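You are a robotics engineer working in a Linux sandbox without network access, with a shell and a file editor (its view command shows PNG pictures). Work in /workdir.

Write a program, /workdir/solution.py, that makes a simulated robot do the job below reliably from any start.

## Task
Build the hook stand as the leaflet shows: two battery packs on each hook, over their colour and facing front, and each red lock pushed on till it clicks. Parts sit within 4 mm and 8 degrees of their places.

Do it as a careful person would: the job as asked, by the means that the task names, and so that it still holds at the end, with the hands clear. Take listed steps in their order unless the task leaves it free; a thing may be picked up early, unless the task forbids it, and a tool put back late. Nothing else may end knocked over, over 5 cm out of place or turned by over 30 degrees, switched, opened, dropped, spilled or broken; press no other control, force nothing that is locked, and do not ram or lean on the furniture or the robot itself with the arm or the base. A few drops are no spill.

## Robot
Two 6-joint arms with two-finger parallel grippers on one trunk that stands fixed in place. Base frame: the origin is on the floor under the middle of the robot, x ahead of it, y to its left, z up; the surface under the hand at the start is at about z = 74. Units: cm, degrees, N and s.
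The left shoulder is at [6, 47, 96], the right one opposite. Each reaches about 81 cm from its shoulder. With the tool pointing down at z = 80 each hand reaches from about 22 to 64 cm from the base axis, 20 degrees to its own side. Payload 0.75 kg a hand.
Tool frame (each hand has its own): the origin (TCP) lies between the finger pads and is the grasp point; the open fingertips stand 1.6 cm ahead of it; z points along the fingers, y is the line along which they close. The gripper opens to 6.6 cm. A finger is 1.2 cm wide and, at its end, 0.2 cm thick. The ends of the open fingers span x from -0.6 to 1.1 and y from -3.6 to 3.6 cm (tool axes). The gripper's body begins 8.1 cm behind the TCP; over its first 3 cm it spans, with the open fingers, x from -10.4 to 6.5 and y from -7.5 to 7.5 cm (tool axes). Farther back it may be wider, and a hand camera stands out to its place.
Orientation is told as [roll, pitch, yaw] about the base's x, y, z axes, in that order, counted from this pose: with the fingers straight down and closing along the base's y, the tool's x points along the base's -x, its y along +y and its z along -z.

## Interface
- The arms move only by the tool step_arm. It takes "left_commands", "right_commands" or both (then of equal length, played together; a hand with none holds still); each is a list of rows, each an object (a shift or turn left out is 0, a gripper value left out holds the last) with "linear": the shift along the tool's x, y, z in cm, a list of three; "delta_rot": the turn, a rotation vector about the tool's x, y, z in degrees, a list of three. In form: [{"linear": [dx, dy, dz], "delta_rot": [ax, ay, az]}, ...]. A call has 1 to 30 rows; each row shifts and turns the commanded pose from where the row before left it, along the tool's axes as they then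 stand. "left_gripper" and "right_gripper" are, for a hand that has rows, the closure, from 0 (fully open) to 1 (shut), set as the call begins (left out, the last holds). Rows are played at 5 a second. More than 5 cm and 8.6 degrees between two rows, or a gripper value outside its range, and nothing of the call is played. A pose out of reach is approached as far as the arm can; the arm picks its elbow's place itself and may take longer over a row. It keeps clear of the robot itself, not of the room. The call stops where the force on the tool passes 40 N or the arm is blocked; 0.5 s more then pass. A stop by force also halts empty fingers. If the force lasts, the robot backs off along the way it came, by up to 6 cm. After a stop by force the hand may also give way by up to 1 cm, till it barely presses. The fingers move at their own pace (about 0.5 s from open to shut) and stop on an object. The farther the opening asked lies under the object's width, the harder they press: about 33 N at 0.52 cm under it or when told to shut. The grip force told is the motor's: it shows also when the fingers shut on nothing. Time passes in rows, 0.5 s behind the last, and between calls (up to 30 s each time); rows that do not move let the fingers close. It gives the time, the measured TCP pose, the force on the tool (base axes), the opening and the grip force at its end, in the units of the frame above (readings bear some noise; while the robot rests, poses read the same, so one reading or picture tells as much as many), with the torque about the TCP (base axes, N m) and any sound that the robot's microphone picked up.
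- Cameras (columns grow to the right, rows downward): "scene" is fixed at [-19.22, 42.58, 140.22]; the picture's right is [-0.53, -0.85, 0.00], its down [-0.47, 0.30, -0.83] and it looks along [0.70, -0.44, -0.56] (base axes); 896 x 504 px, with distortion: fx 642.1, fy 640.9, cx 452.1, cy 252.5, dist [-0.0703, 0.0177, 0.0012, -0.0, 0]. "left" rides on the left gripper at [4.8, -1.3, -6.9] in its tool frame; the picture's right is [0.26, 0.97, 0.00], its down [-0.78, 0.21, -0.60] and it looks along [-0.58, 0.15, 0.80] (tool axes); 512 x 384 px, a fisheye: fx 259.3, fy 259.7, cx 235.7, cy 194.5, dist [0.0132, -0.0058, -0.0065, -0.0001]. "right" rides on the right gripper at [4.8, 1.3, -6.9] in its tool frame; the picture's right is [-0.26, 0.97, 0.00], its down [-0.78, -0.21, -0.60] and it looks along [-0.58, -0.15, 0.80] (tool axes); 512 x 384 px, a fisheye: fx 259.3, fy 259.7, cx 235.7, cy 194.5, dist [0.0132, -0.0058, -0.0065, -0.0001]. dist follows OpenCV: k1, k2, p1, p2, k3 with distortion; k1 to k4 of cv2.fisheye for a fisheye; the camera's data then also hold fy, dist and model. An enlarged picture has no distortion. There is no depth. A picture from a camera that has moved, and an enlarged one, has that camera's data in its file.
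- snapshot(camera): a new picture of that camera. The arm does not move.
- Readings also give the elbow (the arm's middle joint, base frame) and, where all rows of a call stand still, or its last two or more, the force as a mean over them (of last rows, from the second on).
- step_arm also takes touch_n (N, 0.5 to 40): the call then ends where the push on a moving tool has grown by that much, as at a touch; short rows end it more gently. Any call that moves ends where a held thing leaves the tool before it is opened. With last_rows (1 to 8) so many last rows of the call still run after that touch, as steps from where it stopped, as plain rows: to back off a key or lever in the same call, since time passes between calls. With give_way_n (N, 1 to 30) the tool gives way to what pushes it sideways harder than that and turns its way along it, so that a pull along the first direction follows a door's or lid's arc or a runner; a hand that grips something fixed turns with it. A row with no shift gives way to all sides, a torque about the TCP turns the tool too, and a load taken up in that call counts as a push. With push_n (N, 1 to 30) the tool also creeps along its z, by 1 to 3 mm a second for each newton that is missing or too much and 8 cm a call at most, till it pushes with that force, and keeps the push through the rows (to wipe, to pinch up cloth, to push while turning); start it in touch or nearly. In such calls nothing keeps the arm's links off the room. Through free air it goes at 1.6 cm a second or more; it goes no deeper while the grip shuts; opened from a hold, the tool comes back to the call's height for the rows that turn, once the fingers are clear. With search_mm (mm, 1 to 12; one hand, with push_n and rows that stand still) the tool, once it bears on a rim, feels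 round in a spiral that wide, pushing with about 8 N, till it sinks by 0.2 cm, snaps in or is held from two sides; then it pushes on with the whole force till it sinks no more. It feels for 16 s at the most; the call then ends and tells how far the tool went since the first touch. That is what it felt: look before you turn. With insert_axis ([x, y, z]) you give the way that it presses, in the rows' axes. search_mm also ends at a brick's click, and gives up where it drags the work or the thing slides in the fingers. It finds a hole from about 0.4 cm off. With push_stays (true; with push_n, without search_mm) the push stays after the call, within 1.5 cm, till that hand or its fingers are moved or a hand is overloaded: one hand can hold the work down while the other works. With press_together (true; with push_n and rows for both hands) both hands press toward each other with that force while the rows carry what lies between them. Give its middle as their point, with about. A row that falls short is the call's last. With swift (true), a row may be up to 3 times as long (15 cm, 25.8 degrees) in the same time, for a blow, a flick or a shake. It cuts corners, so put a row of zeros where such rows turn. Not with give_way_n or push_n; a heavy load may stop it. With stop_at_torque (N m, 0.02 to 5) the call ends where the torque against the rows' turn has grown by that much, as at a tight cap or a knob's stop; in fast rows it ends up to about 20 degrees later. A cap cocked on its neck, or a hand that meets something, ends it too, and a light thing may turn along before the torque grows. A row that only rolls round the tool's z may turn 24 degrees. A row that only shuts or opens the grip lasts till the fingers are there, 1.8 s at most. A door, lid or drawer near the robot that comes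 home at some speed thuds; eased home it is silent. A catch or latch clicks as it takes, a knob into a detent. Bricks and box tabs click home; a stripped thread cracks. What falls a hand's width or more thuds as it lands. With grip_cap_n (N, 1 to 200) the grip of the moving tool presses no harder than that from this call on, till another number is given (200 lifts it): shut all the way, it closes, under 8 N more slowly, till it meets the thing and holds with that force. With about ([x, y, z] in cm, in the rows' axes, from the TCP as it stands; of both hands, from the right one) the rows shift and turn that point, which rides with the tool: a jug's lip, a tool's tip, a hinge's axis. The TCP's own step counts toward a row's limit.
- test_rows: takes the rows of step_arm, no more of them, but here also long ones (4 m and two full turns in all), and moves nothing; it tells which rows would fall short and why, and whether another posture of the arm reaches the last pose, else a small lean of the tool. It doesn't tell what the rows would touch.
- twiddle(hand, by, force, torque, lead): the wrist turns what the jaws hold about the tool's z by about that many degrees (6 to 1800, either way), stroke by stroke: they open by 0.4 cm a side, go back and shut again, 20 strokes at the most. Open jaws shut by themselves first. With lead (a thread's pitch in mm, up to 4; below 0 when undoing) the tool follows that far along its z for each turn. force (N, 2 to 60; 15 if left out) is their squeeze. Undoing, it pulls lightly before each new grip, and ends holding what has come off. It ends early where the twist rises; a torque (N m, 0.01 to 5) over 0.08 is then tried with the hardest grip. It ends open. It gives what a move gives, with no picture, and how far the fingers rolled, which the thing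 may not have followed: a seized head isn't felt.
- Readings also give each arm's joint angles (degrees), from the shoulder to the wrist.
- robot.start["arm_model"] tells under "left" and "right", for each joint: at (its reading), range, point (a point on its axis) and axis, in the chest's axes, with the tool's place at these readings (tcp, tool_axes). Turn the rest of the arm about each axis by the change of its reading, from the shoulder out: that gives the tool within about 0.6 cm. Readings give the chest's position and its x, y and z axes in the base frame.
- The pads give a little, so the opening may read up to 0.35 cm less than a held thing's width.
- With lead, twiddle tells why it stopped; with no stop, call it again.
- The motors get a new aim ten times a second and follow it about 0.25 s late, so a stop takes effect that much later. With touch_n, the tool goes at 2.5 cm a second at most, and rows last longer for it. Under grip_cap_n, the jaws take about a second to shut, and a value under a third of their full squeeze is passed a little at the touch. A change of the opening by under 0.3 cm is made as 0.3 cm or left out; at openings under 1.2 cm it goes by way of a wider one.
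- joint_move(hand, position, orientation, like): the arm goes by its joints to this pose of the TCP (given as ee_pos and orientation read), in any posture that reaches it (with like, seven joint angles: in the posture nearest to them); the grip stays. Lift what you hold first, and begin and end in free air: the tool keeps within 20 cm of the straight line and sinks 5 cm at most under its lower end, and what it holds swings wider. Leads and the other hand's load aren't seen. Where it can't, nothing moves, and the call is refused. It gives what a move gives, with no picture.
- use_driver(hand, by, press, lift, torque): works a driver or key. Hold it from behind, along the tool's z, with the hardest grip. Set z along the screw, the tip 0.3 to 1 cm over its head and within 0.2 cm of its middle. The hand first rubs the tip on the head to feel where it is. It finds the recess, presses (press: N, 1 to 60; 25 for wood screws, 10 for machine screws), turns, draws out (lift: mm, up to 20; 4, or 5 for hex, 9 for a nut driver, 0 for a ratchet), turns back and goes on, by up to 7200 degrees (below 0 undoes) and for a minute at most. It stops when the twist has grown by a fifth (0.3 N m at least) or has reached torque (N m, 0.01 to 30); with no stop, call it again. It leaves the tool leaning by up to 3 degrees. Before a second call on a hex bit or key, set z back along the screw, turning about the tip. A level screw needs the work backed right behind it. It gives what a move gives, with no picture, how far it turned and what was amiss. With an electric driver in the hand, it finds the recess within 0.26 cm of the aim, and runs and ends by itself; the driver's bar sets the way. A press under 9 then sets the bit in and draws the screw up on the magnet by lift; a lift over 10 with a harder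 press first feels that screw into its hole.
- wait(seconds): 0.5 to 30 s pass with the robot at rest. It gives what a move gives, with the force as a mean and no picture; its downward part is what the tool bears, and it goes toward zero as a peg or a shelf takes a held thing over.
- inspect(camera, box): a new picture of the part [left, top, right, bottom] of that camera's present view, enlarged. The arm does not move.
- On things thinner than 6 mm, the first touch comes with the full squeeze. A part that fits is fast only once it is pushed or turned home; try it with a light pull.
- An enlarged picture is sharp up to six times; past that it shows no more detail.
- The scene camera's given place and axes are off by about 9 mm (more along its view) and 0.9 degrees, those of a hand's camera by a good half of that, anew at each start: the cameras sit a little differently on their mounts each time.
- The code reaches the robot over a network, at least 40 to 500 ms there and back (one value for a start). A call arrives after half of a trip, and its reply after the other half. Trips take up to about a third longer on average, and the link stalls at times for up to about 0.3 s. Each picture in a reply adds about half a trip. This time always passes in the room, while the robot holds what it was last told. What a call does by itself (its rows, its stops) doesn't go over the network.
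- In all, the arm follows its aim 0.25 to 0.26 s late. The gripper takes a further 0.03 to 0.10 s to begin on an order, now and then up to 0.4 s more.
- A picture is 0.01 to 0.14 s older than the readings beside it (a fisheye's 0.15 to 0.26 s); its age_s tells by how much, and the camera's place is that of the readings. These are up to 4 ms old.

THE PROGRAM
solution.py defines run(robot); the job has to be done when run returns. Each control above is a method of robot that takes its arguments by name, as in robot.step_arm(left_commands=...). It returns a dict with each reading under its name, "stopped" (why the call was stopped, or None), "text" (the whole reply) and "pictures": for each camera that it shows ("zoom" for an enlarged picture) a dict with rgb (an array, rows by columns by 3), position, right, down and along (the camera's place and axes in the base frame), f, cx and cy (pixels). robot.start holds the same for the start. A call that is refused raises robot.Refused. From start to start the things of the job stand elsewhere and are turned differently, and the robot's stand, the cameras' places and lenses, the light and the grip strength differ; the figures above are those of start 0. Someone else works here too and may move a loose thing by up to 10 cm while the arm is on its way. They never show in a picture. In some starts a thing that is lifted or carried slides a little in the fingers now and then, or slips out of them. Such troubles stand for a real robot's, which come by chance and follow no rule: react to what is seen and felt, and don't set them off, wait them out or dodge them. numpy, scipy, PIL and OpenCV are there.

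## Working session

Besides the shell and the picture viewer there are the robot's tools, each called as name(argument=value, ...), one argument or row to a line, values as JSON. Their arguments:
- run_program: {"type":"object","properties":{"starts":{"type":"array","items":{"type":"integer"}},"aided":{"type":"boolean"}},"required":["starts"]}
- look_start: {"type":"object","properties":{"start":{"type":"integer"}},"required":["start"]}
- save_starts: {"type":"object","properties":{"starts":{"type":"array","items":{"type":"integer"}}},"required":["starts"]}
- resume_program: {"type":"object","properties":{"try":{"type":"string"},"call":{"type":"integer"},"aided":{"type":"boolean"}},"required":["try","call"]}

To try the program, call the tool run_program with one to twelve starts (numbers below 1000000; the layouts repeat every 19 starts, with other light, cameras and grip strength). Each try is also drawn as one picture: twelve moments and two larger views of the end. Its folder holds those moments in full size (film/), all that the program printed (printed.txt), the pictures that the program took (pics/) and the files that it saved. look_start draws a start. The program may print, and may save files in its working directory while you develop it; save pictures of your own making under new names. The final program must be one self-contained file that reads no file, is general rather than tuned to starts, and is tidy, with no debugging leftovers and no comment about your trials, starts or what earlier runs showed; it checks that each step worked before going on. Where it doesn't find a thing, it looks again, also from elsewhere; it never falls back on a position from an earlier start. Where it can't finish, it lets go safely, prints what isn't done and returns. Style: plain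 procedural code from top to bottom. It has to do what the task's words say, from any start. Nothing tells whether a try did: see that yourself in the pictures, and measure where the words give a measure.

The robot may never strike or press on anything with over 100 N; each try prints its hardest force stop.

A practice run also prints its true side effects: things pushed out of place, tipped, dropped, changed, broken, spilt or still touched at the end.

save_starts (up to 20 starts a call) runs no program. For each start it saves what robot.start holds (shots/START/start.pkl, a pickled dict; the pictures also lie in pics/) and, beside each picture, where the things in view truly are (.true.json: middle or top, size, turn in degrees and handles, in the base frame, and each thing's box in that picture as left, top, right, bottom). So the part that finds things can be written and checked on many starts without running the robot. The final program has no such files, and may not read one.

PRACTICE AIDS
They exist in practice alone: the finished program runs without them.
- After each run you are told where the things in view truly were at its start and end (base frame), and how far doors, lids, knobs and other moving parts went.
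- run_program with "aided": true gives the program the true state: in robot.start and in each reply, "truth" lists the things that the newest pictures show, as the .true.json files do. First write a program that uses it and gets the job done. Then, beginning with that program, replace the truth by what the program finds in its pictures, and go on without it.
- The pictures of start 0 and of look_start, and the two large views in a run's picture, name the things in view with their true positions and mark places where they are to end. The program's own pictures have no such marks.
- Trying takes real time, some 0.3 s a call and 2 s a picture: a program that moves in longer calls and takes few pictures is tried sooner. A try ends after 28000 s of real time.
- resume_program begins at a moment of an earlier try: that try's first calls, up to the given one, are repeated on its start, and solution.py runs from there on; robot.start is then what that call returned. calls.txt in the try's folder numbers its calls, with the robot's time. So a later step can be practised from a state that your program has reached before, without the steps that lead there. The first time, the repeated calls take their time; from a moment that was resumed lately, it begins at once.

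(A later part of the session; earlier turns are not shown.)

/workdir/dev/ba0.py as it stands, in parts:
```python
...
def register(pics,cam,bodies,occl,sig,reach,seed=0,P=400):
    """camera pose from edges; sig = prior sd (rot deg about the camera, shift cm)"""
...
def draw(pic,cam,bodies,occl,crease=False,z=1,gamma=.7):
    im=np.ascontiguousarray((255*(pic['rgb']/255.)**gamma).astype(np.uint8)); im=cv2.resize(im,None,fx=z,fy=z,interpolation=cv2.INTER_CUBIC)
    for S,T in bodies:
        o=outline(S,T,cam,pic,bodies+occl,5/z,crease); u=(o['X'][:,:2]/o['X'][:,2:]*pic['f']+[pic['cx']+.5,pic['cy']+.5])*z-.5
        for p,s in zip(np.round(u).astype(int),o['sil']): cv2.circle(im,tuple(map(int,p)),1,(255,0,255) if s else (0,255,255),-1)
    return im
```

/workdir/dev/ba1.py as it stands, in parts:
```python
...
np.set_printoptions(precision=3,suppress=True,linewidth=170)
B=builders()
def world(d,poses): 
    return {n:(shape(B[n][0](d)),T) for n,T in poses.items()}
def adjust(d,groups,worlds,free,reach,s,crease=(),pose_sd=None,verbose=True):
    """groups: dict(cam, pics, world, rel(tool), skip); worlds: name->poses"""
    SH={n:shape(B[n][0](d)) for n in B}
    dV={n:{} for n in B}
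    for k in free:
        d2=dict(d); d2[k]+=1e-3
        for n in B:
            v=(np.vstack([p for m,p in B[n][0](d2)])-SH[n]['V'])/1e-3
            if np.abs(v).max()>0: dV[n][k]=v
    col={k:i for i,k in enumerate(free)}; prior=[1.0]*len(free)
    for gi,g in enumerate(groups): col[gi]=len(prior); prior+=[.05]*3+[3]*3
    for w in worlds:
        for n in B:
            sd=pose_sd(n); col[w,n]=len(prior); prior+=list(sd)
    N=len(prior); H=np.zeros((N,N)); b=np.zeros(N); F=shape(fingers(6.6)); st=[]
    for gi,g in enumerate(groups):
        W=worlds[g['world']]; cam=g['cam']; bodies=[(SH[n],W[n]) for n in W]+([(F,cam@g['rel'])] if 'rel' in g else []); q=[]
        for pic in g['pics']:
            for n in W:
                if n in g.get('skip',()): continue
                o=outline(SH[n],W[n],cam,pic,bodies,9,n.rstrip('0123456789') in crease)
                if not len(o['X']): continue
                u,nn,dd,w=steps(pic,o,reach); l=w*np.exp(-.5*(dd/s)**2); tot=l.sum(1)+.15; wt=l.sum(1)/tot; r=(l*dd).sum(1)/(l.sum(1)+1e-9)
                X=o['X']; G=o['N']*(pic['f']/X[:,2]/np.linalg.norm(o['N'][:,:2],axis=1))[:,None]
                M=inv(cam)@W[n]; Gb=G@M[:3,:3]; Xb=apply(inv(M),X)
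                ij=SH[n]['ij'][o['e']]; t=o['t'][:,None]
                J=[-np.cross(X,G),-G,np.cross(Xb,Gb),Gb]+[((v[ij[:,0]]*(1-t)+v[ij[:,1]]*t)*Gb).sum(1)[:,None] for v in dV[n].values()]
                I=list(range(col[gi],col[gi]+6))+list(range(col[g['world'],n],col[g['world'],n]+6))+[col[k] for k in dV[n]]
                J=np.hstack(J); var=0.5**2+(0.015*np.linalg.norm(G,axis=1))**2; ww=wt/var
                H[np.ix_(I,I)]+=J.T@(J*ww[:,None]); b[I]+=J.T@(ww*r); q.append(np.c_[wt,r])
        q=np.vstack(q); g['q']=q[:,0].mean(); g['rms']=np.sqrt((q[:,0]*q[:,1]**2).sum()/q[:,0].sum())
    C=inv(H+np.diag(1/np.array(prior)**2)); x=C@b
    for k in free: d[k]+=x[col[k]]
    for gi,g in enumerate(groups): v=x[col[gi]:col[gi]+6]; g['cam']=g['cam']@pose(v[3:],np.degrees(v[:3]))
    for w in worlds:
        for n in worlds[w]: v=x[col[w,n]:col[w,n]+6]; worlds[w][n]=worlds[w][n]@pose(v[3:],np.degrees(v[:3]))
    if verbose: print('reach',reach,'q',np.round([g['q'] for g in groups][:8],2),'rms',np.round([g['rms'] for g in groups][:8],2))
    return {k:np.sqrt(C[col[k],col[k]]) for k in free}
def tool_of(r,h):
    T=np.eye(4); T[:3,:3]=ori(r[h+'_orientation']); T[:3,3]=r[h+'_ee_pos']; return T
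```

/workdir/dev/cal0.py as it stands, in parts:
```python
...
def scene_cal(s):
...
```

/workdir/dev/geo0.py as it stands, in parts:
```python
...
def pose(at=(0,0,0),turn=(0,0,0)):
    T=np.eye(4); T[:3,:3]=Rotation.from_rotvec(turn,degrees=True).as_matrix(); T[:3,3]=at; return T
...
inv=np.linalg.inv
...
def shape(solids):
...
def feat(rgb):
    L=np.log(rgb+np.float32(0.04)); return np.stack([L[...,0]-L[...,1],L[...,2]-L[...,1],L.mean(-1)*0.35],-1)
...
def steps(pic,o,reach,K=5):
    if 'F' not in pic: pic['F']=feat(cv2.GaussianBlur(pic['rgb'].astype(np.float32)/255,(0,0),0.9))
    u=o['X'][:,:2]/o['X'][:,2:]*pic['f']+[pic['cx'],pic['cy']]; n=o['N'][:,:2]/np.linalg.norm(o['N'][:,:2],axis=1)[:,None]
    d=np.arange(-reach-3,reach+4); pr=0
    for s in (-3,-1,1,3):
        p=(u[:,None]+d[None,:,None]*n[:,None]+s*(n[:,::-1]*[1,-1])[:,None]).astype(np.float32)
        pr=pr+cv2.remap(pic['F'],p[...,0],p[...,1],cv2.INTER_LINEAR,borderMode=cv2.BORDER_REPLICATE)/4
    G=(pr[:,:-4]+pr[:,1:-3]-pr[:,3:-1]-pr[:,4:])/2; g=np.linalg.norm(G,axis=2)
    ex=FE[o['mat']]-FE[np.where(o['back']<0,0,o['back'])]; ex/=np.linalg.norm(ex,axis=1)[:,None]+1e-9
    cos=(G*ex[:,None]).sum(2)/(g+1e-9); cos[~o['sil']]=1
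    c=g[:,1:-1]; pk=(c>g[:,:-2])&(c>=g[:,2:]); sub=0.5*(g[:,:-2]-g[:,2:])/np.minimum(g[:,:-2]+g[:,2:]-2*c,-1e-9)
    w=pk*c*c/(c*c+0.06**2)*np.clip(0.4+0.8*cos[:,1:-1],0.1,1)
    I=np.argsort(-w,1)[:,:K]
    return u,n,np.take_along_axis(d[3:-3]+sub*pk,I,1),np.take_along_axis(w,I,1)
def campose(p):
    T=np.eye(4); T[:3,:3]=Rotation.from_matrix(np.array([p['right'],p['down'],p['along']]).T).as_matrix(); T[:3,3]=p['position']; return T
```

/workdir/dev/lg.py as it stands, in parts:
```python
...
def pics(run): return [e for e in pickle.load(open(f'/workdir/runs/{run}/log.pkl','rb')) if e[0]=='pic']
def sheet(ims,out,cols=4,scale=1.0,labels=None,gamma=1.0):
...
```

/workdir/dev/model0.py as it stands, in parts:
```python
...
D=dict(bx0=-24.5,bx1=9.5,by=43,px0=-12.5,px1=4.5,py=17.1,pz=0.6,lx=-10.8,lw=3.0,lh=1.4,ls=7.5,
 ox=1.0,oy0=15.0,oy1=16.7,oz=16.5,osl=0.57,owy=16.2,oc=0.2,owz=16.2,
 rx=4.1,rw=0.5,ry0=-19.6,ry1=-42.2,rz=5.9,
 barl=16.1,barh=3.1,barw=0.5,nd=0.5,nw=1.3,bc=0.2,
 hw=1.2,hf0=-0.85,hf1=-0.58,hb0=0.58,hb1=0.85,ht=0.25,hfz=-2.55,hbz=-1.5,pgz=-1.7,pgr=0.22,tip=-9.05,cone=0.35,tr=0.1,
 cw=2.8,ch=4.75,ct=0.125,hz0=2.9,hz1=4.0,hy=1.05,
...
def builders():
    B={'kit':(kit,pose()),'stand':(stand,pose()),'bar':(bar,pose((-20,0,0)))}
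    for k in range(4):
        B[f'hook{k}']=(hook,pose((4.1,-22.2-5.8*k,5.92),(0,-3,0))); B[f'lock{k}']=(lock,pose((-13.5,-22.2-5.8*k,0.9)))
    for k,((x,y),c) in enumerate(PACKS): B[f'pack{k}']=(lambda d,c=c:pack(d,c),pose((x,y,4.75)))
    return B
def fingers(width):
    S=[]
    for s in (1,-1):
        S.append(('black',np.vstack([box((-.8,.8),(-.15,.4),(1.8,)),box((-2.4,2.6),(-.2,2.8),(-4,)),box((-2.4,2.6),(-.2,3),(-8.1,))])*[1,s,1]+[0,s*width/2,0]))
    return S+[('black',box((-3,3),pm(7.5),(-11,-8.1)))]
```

View /tmp/a.png

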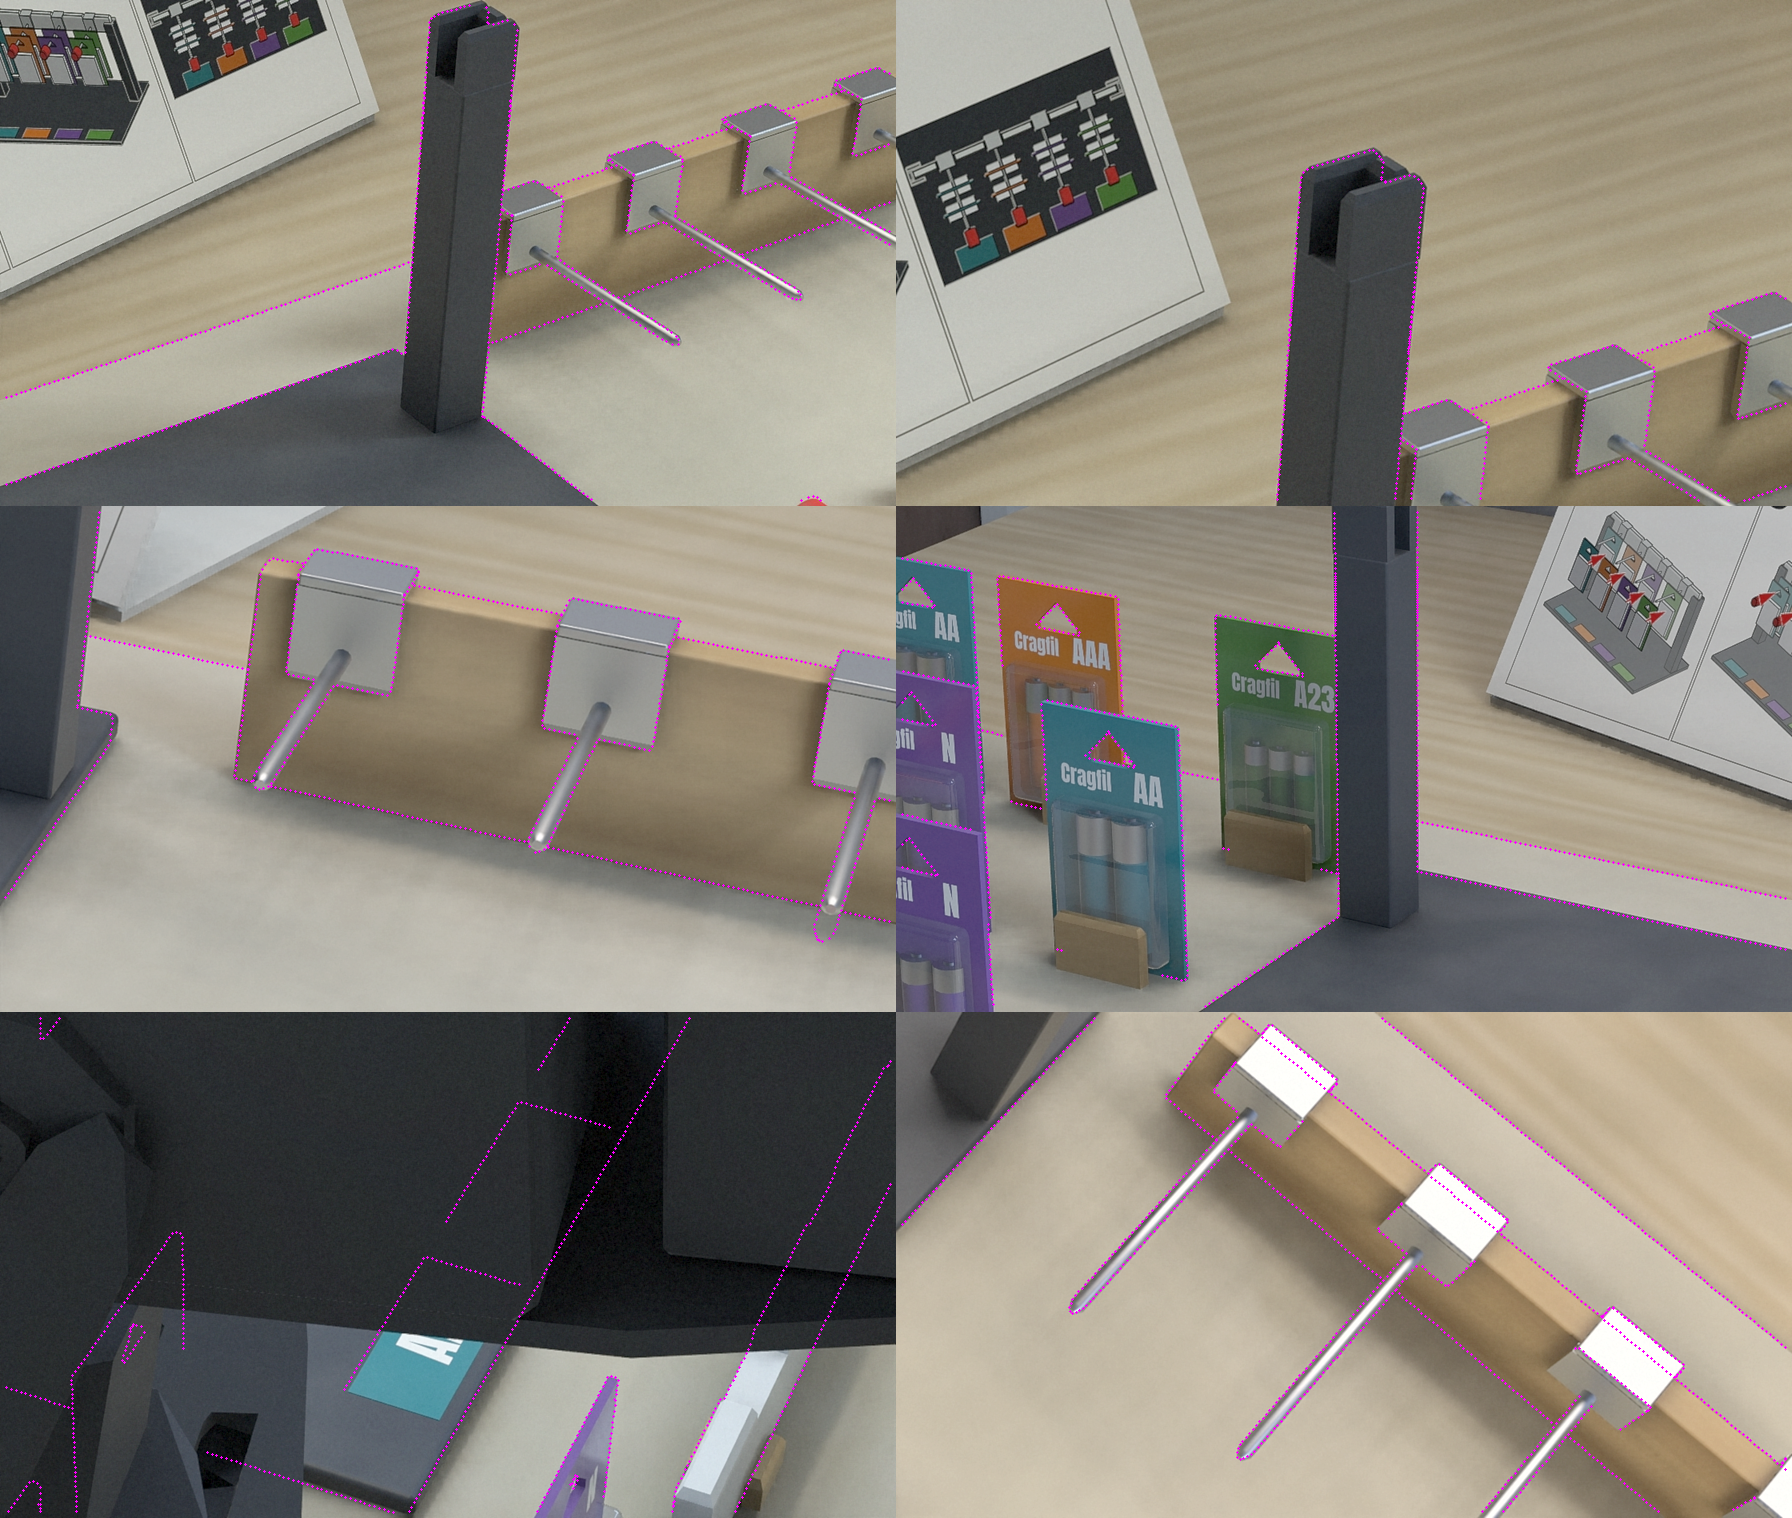

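```bash
cd /workdir; python3 - <<'E'
s=open('dev/ba1.py').read()
s=s.replace("def adjust(d,groups,worlds,free,reach,s,crease=(),pose_sd=None,verbose=True):","def adjust(d,groups,worlds,free,reach,s,crease=(),pose_sd=None,verbose=True,nominal=None,lens=None):")
s=s.replace("    N=len(prior);","""    for k in lens: col[k]=len(prior); prior+=[.02,.02,.02]
    N=len(prior);""")
s=s.replace("                J=np.hstack(J);","""                uu=(u-[pic['cx'],pic['cy']]); J+=[(uu*nn).sum(1)[:,None],nn*pic['f']]; I+=list(range(col[g['lens']],col[g['lens']]+3))
                J=np.hstack(J);""")
s=s.replace("        for pic in g['pics']:\n","""        for pic in g['pics']:
            pic.setdefault('K0',(pic['f'],pic['cx'],pic['cy'])); a=lens[g['lens']]; f0,c0,c1=pic['K0']; pic['f'],pic['cx'],pic['cy']=f0*(1+a[0]),c0+a[1]*f0,c1+a[2]*f0; pic.pop('F',None)
""")
s=s.replace("q.append(np.c_[wt,r])\n","q.append(np.c_[wt,r])\n            pic.pop('F',None)\n")
s=s.replace("    C=inv(H+np.diag(1/np.array(prior)**2)); x=C@b\n","""    x0=np.zeros(N)
    for k in free: x0[col[k]]=d[k]-D[k]; prior[col[k]]=0.1
    for w in worlds:
        for n in worlds[w]: M=inv(nominal[w][n])@worlds[w][n]; x0[col[w,n]:col[w,n]+6]=np.r_[Rotation.from_matrix(M[:3,:3]).as_rotvec(),M[:3,3]]
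    for k in lens:
        x0[col[k]:col[k]+3]=lens[k]; prior[col[k]:col[k]+3]=LENS_SD
    pr=1/np.array(prior)**2; C=inv(H+np.diag(pr)); x=C@(b-pr*x0)
    for k in lens: lens[k]=lens[k]+x[col[k]:col[k]+3]
""").replace("B=builders()","B=builders(); LENS_SD=[.01,.01,.01]")
open('dev/ba1.py','w').write(s)
s=open('dev/model0.py').read()
a=s.index('D=dict');b=s.index('def kit')
s=s[:a]+"""D=dict(bx0=-24.5,bx1=9.5,by=43,px0=-12.5,px1=4.5,py=17.0,pz=0.7,lx=-10.8,lw=3.0,lh=1.4,ls=7.45,
 ox=1.0,oy0=14.7,oy1=16.8,oz=16.7,osl=0.57,owy=16.2,oc=0.2,owz=16.4,
 rx=3.6,rw=0.5,ry0=-20,ry1=-42,rz=5.7,
 barl=16.1,barh=3.1,barw=0.5,nd=0.55,nw=1.35,bc=0.2,
 hw=1.2,hf0=-0.88,hf1=-0.58,hb0=0.58,hb1=0.88,ht=0.3,hfz=-2.5,hbz=-1.5,pgz=-1.7,pgr=0.22,tip=-9.0,cone=0.35,tr=0.1,
 cw=2.8,ch=4.75,ct=0.12,hz0=2.9,hz1=4.15,hy=1.2,
 kr=0.9,kl=1.0,kc=0.1,kc2=0.1)
"""+s[b:]
s=s.replace("pose((4.1,-22.2-5.8*k,5.92),(0,-3,0))","pose((3.55,-22.2-5.8*k,5.75),(0,-3,0))").replace("'stand':(stand,pose())","'stand':(stand,pose((-0.5,0,0)))")
open('dev/model0.py','w').write(s)
E
cat > dev/ba2.py <<'E'
import sys; sys.path.insert(0,'/workdir/dev')
from ba1 import *
from cal0 import scene_cal
d=dict(D); groups=[];worlds={};lens={}; F=shape(fingers(6.6))
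def reg(pic,cam,bodies,rel):
    for sig,reach in (([2.]*3+[.7]*3,40),([.7]*3+[.3]*3,15),([.3]*3+[.15]*3,8)):
        cam,q=register([pic],cam,bodies,[(F,cam@rel)],np.array(sig),reach,P=200)
    return cam,q
for s in (0,7,11,15,17):
    L=pickle.load(open(f'runs/005_start{s}/log.pkl' if s!=17 else 'runs/004_start17/log.pkl','rb')); X0,Y0=L[0][1:3] if s!=17 else (30.8,0); K=pose((X0+20,Y0,74.8))
    W={n:K@T for n,(f,T) in B.items()}
    if s==7: W['bar']=pose((33.3,-.2,74.8),(0,0,-4)); W['pack6']=W['pack6']@pose((0,1.6,0))
    worlds[s]=W; bodies=list(world(d,W).values())
    if s not in(11,17):
        P=[e[3] for e in L if e[0]=='pic' and e[1]=='scene']
        c,p,C,o=scene_cal(s); cam=np.eye(4); cam[:3,:3]=Rotation.from_matrix(C).as_matrix(); cam[:3,3]=p
        cam,q=register(P[:1],cam,bodies,[],np.array([.3]*3+[.5]*3),8)
        groups.append(dict(cam=cam,pics=P,world=s,lens=f'scene{s}',kind='scene')); lens[f'scene{s}']=np.zeros(3)
    n=0
    for li,e in enumerate(L):
        if e[0]!='pic' or e[1]=='scene' or e[2]=='finger': continue
        h=e[1]; lens[f'{h}{s}']=np.zeros(3); n+=1
        if e[2]!='wide':
            if groups[-1].get('li')==li-1: groups[-1]['pics'].append(e[3]); groups[-1]['li']=li
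            continue
        cam=campose(e[3]); rel=inv(cam)@tool_of(e[4],h); skip=('stand','pack2','pack5') if s==17 and n>15 else ()
        cam,q=reg(e[3],cam,[b for k,b in zip(W,bodies) if k not in skip],rel)
        if q>0.62: groups.append(dict(cam=cam,pics=[e[3]],world=s,lens=f'{h}{s}',rel=rel,skip=skip,kind=h,li=li,read=campose(e[3]),r=e[4]))
        else: print('bad',s,li,round(q,2),end='; ')
        e[3].pop('F',None)
nominal={w:dict(W) for w,W in worlds.items()}
pickle.dump((d,groups,worlds,nominal,lens),open('/tmp/ba_all.pkl','wb'))
E
time python3 dev/ba2.py
cat > dev/ba3.py <<'E'
import sys; sys.path.insert(0,'/workdir/dev')
from ba1 import *
d,groups,worlds,nominal,lens=pickle.load(open('/tmp/ba_all.pkl','rb'))
e=1e-5
def sd(n):
    if n=='stand': return [e,e,.002,.1,.01,e]
    if n.startswith('hook'): return [.0005,.003,.001,.02,.005,.02]
    if n.startswith('pack'): return [e,.0005,.0005,.002,.002,e]
    if n=='bar': return [e,e,.001,.005,.005,e]
    return [e]*6
free=[k for k in d if k not in('oc','osl','owy','owz','kc2','hb0','hf1','px1')]
for reach,s in ((20,6),(15,4),(10,3),(8,2),(8,2),(6,1.5),(6,1.5)):
    er=adjust(d,groups,worlds,free,reach,s,pose_sd=sd,nominal=nominal,lens=lens)
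print({k:round(float(d[k]),2) for k in free}); print(lens)
for s,W in worlds.items():
    for n in ('stand','hook0','hook3'): M=inv(W['kit'])@W[n]; print(s,n,M[:3,3],Rotation.from_matrix(M[:3,:3]).as_rotvec(degrees=True))
pickle.dump((d,groups,worlds,nominal,lens),open('/tmp/ba_all2.pkl','wb'))
E
time python3 dev/ba3.py
```

```text
reach 20 q [0.79 0.87 0.85 0.87 0.86 0.87 0.87 0.87] rms [3.63 1.36 1.69 1.08 1.54 1.31 1.23 1.11]
reach 15 q [0.8  0.85 0.84 0.85 0.85 0.85 0.86 0.86] rms [1.81 0.85 0.99 0.73 0.98 0.82 0.82 0.84]
reach 10 q [0.79 0.84 0.83 0.85 0.83 0.85 0.85 0.85] rms [1.27 0.7  0.82 0.73 0.8  0.67 0.69 0.76]
reach 8 q [0.76 0.83 0.81 0.84 0.82 0.84 0.84 0.84] rms [0.91 0.54 0.68 0.64 0.64 0.57 0.56 0.63]
reach 8 q [0.76 0.83 0.81 0.84 0.82 0.84 0.84 0.84] rms [0.83 0.55 0.63 0.66 0.62 0.52 0.51 0.58]
reach 6 q [0.74 0.82 0.8  0.83 0.81 0.83 0.83 0.83] rms [0.72 0.45 0.59 0.6  0.57 0.5  0.47 0.51]
reach 6 q [0.74 0.82 0.8  0.83 0.81 0.83 0.83 0.83] rms [0.71 0.5  0.58 0.61 0.55 0.5  0.45 0.52]
{'bx0': -24.4, 'bx1': 9.47, 'by': 42.95, 'px0': -12.35, 'py': 16.94, 'pz': 0.61, 'lx': -10.65, 'lw': 3.0, 'lh': 1.41, 'ls': 7.42, 'ox': 0.98, 'oy0': 14.63, 'oy1': 16.77, 'oz': 16.64, 'rx': 3.51, 'rw': 0.47, 'ry0': -20.01, 'ry1': -41.98, 'rz': 5.44, 'barl': 16.13, 'barh': 3.11, 'barw': 0.5, 'nd': 0.6, 'nw': 1.31, 'bc': 0.3, 'hw': 1.19, 'hf0': -0.89, 'hb1': 0.74, 'ht': 0.12, 'hfz': -2.5, 'hbz': -2.01, 'pgz': -1.42, 'pgr': 0.2, 'tip': -8.85, 'cone': 0.35, 'tr': 0.22, 'cw': 2.78, 'ch': 4.72, 'ct': 0.12, 'hz0': 2.86, 'hz1': 4.09, 'hy': 1.34, 'kr': 0.86, 'kl': 0.88, 'kc': 0.02}
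{'scene0': array([0.001, 0.005, 0.003]), 'left0': array([-0.005, -0.003,  0.001]), 'right0': array([-0.007, -0.002, -0.005]), 'scene7': array([ 0.001, -0.001,  0.002]), 'left7': array([-0.002, -0.006, -0.   ]), 'right7': array([-0.007, -0.001, -0.003]), 'left11': array([-0.004, -0.004, -0.005]), 'right11': array([-0.004, -0.003, -0.006]), 'scene15': array([ 0.001, -0.004,  0.006]), 'left15': array([-0.001, -0.002,  0.001]), 'right15': array([-0.002, -0.003, -0.005]), 'right17': array([-0.004,  0.006, -0.006]), 'left17': array([-0.006,  0.005, -0.004])}
0 stand [-0.549  0.017 -0.   ] [ 0.001 -0.    -0.003]
0 hook0 [  3.516 -22.202   5.667] [ 0.002 -1.578  0.018]
0 hook3 [  3.48  -39.602   5.689] [-0.002 -2.229  0.065]
7 stand [-0.514 -0.001  0.   ] [ 0.001  0.001 -0.001]
7 hook0 [  3.49  -22.191   5.679] [ 0.01  -1.057  0.01 ]
7 hook3 [  3.46  -39.589   5.675] [-0.001 -1.668  0.131]
11 stand [-0.55  -0.004 -0.   ] [-0.    -0.     0.014]
11 hook0 [  3.506 -22.209   5.758] [-0.014 -1.323  0.206]
11 hook3 [  3.534 -39.602   5.774] [-0.011 -1.029  0.187]
15 stand [-0.555 -0.021 -0.   ] [-0.    -0.    -0.013]
15 hook0 [  3.462 -22.193   5.81 ] [ 0.006 -1.994 -0.028]
15 hook3 [  3.487 -39.591   5.761] [-0.002 -1.175  0.057]
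17 stand [-0.516  0.029 -0.   ] [ 0.    -0.    -0.196]
17 hook0 [  3.569 -22.203   5.658] [ 0.001 -1.76  -0.075]
17 hook3 [  3.488 -39.624   5.669] [-0.025 -2.936  0.272]
real	0m37.995s
user	0m36.070s
sys	0m0.872s

real	1m36.659s
user	1m30.941s
sys	0m8.212s
```

```bash
cd /workdir; python3 - <<'E'
s=open('dev/geo0.py').read()
s=s.replace("pic['F']=feat(cv2.GaussianBlur(pic['rgb'].astype(np.float32)/255,(0,0),0.9))","pic['F']=cv2.GaussianBlur(pic['rgb'].astype(np.float32)/255,(0,0),0.8)")
s=s.replace("G=(pr[:,:-4]+pr[:,1:-3]-pr[:,3:-1]-pr[:,4:])/2; g=np.linalg.norm(G,axis=2)","""ins,out=(pr[:,:-4]+pr[:,1:-3])/2,(pr[:,3:-1]+pr[:,4:])/2
    G=feat(ins)-feat(out); gg=np.linalg.norm(G,axis=2); g=np.linalg.norm((ins-out)@np.array([[1,0,.2],[-1,-1,.2],[0,1,.2]],np.float32),axis=2)""")
s=s.replace("/(g+1e-9); cos","/(gg+1e-9); cos").replace("w=pk*c*c/(c*c+0.06**2)","c=gg[:,1:-1]; w=pk*c*c/(c*c+0.06**2)")
open('dev/geo0.py','w').write(s)
s=open('dev/ba3.py').read()
s=s.replace("'px1')]","'px1','hbz')]").replace("((20,6),(15,4),(10,3),(8,2),(8,2),(6,1.5),(6,1.5))","((20,5),(12,3),(8,2),(8,2),(6,1.5),(6,1.5))")
open('dev/ba3.py','w').write(s)
E
python3 dev/ba3.py | tail -19
cat > /tmp/t.py <<'E'
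import sys; sys.path.insert(0,'/workdir/dev')
from ba1 import *
d,groups,worlds,nominal,lens=pickle.load(open('/tmp/ba_all2.pkl','rb'))
ims=[]
for g in groups:
    if g['world']==17:
        for p in g['pics'][1:]: ims.append(draw(p,g['cam'],[v for k,v in world(d,worlds[17]).items() if k not in g['skip']],[(shape(fingers(6.6)),g['cam']@g['rel'])],True))
sheet([ims[i] for i in (1,2,3,5,6,7,8,11,12,13,15,16)],'/tmp/a.png',4,.95)
E
python3 /tmp/t.py
```

```text
reach 6 q [0.74 0.83 0.83 0.82 0.83 0.84 0.84 0.84] rms [0.69 0.55 0.43 0.63 0.48 0.43 0.38 0.43]
reach 6 q [0.74 0.83 0.82 0.82 0.83 0.84 0.85 0.84] rms [0.69 0.54 0.39 0.61 0.48 0.43 0.36 0.43]
{'bx0': -24.38, 'bx1': 9.44, 'by': 42.93, 'px0': -12.42, 'py': 16.96, 'pz': 0.61, 'lx': -10.68, 'lw': 2.97, 'lh': 1.39, 'ls': 7.41, 'ox': 1.0, 'oy0': 14.62, 'oy1': 16.78, 'oz': 16.68, 'rx': 3.49, 'rw': 0.47, 'ry0': -20.01, 'ry1': -41.97, 'rz': 5.44, 'barl': 16.12, 'barh': 3.1, 'barw': 0.47, 'nd': 0.57, 'nw': 1.32, 'bc': 0.27, 'hw': 1.18, 'hf0': -0.92, 'hb1': 0.72, 'ht': 0.13, 'hfz': -2.47, 'pgz': -1.5, 'pgr': 0.19, 'tip': -8.84, 'cone': 0.35, 'tr': 0.23, 'cw': 2.8, 'ch': 4.73, 'ct': 0.13, 'hz0': 2.86, 'hz1': 4.09, 'hy': 1.32, 'kr': 0.87, 'kl': 0.94, 'kc': 0.08}
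{'scene0': array([-0.003,  0.002,  0.005]), 'left0': array([-0.004, -0.001, -0.   ]), 'right0': array([-0.004, -0.003, -0.004]), 'scene7': array([-0.   , -0.001,  0.004]), 'left7': array([ 0.   , -0.006, -0.002]), 'right7': array([-0.002, -0.002, -0.002]), 'left11': array([-0.006, -0.005, -0.006]), 'right11': array([-0.005, -0.004, -0.006]), 'scene15': array([ 0.002, -0.002,  0.001]), 'left15': array([ 0.001, -0.001, -0.001]), 'right15': array([ 0.002, -0.004, -0.004]), 'right17': array([-0.006,  0.003, -0.007]), 'left17': array([-0.004,  0.002, -0.001])}
0 stand [-0.525  0.003 -0.   ] [ 0.001  0.    -0.035]
0 hook0 [  3.526 -22.193   5.658] [ 0.011 -1.507  0.002]
0 hook3 [  3.509 -39.601   5.666] [-0.007 -1.885  0.086]
7 stand [-0.502  0.007  0.   ] [0.    0.001 0.017]
7 hook0 [  3.533 -22.184   5.664] [ 0.02  -0.829 -0.092]
7 hook3 [  3.436 -39.584   5.676] [ 0.    -1.979  0.126]
11 stand [-0.614  0.011 -0.   ] [-0.    -0.     0.031]
11 hook0 [  3.522 -22.204   5.773] [-0.01  -1.423  0.162]
11 hook3 [  3.538 -39.602   5.773] [-0.008 -1.043  0.154]
15 stand [-0.545 -0.014 -0.   ] [-0.    -0.    -0.003]
15 hook0 [  3.469 -22.191   5.828] [ 0.008 -1.944 -0.064]
15 hook3 [  3.506 -39.592   5.79 ] [ 0.    -0.969  0.01 ]
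17 stand [-0.498  0.033 -0.   ] [ 0.    -0.    -0.165]
17 hook0 [  3.602 -22.199   5.66 ] [ 0.008 -1.616 -0.112]
17 hook3 [  3.508 -39.622   5.675] [-0.017 -2.782  0.255]
```

View /tmp/a.png

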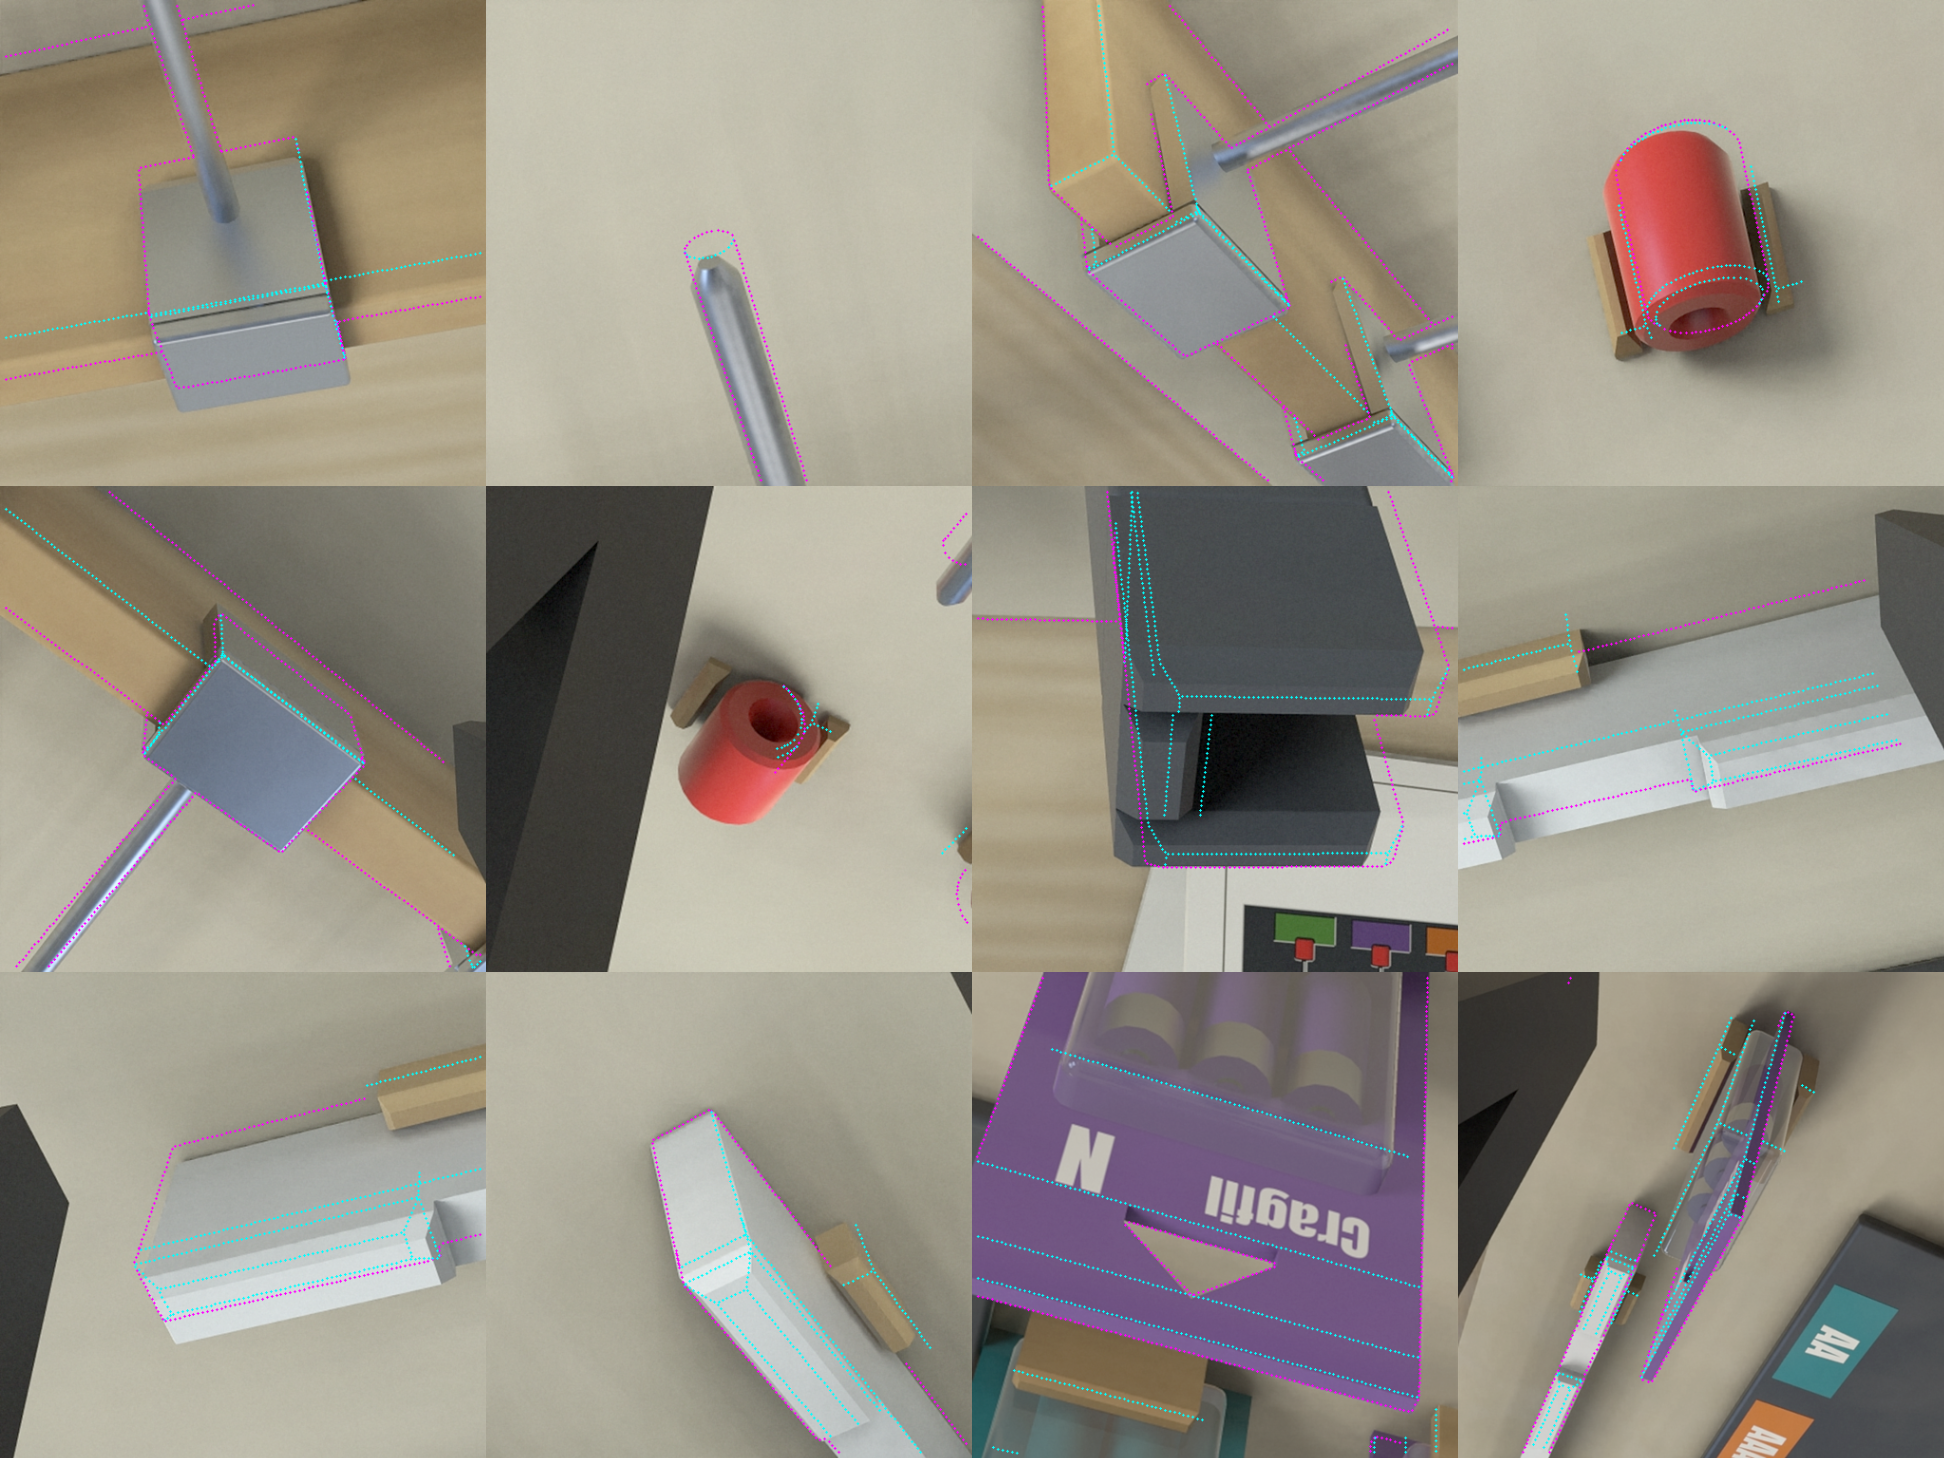

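```bash
cd /workdir; cat > /tmp/t.py <<'E'
import sys; sys.path.insert(0,'/workdir/dev')
from ba1 import *
P=pics('004_start17')
for i,p in enumerate(P):
    z=p[3]
    if p[2]=='wide': w=z; continue
    k=z['f']/w['f']; s=2.0
    n=int(512/k*s); A,Bb=np.meshgrid(np.arange(n),np.arange(n)); x=(A*k/s-z['cx'])/z['f']; y=(Bb*k/s-z['cy'])/z['f']
    g=lambda q,sg:cv2.remap(cv2.GaussianBlur(q['rgb'].astype(np.float32).mean(2),(0,0),sg),(x*q['f']+q['cx']).astype(np.float32),(y*q['f']+q['cy']).astype(np.float32),cv2.INTER_CUBIC)
    a,b=g(w,.3),g(z,k*.7)
    try: cc,M=cv2.findTransformECC(a,b,np.eye(2,3,dtype=np.float32),cv2.MOTION_TRANSLATION,(3,100,1e-5),None,3)
    except: continue
    print(i,p[2],'cc %.3f'%cc,'shift deg',np.degrees(M[:,2]/s/w['f']),'read',z['position']-w['position'],np.degrees(np.array(z['along'])-w['along']),z['age_s'],w['age_s'],p[5])
E
python3 /tmp/t.py
```

```text
1 hooks cc 0.992 shift deg [ 0.172 -0.054] read [-0.01  0.    0.  ] [ 0.     0.006 -0.006] 0.258 0.254 [105, 78, 352, 325]
3 hookfront cc 0.969 shift deg [0.264 1.001] read [ 0.01  0.01 -0.03] [0.023 0.017 0.011] 0.253 0.24 [228, 228, 309, 309]
4 hooktip cc 0.871 shift deg [0.161 0.529] read [ 0.02  0.01 -0.04] [0.034 0.017 0.017] 0.257 0.24 [207, 143, 279, 215]
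6 hookside cc 0.930 shift deg [0.684 0.737] read [0. 0. 0.] [0.006 0.    0.   ] 0.256 0.262 [218, 196, 328, 306]
7 hookside2 cc 0.982 shift deg [0.371 0.28 ] read [0. 0. 0.] [0.011 0.    0.006] 0.249 0.262 [225, 102, 456, 333]
9 lockhole cc 0.994 shift deg [-0.583  0.689] read [0.   0.01 0.  ] [ 0.     0.006 -0.006] 0.259 0.255 [186, 6, 258, 78]
11 hookback cc 0.981 shift deg [0.064 0.437] read [0.   0.01 0.  ] [0.006 0.006 0.   ] 0.257 0.254 [212, 78, 318, 184]
12 lockhole cc 0.990 shift deg [0.133 0.4  ] read [0.01 0.01 0.  ] [ 0.006  0.006 -0.006] 0.251 0.254 [126, 199, 198, 271]
14 post cc 0.978 shift deg [-0.912 -0.23 ] read [0.03 0.01 0.  ] [0.052 0.034 0.074] 0.23 0.236 [190, 82, 281, 173]
16 post cc 0.994 shift deg [0.268 0.094] read [-0.02  0.01 -0.02] [0.029 0.006 0.04 ] 0.257 0.254 [142, 149, 242, 250]
18 above cc 0.924 shift deg [ 0.244 -1.898] read [0.03 0.02 0.05] [0.006 0.006 0.08 ] 0.253 0.249 [157, 0, 280, 113]
21 barnotch cc 0.971 shift deg [0.26  1.049] read [0.01 0.   0.  ] [0.011 0.006 0.006] 0.246 0.242 [225, 123, 329, 226]
22 barend cc 0.959 shift deg [0.084 0.911] read [ 0.    0.   -0.01] [0.011 0.006 0.006] 0.249 0.242 [147, 140, 244, 237]
24 barend cc 0.988 shift deg [-0.003  0.258] read [0. 0. 0.] [0. 0. 0.] 0.257 0.23 [244, 172, 330, 259]
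26 pack cc 0.987 shift deg [-0.048 -0.179] read [ 0.    0.   -0.02] [0.052 0.006 0.052] 0.193 0.199 [148, 80, 297, 230]
27 hole cc 0.974 shift deg [-0.117 -0.18 ] read [ 0.    0.   -0.02] [0.057 0.006 0.063] 0.186 0.199 [178, 135, 260, 217]
29 packside cc 0.994 shift deg [0.152 0.074] read [ 0.02  0.   -0.01] [-0.023  0.006 -0.011] 0.191 0.2 [113, 123, 257, 267]
31 packback cc 0.994 shift deg [0.107 0.075] read [0. 0. 0.] [-0.006  0.006  0.   ] 0.21 0.183 [127, 128, 257, 258]
33 post cc 0.983 shift deg [-0.038 -0.018] read [0.01 0.   0.  ] [0.011 0.011 0.017] 0.2 0.197 [234, 119, 306, 191]
```

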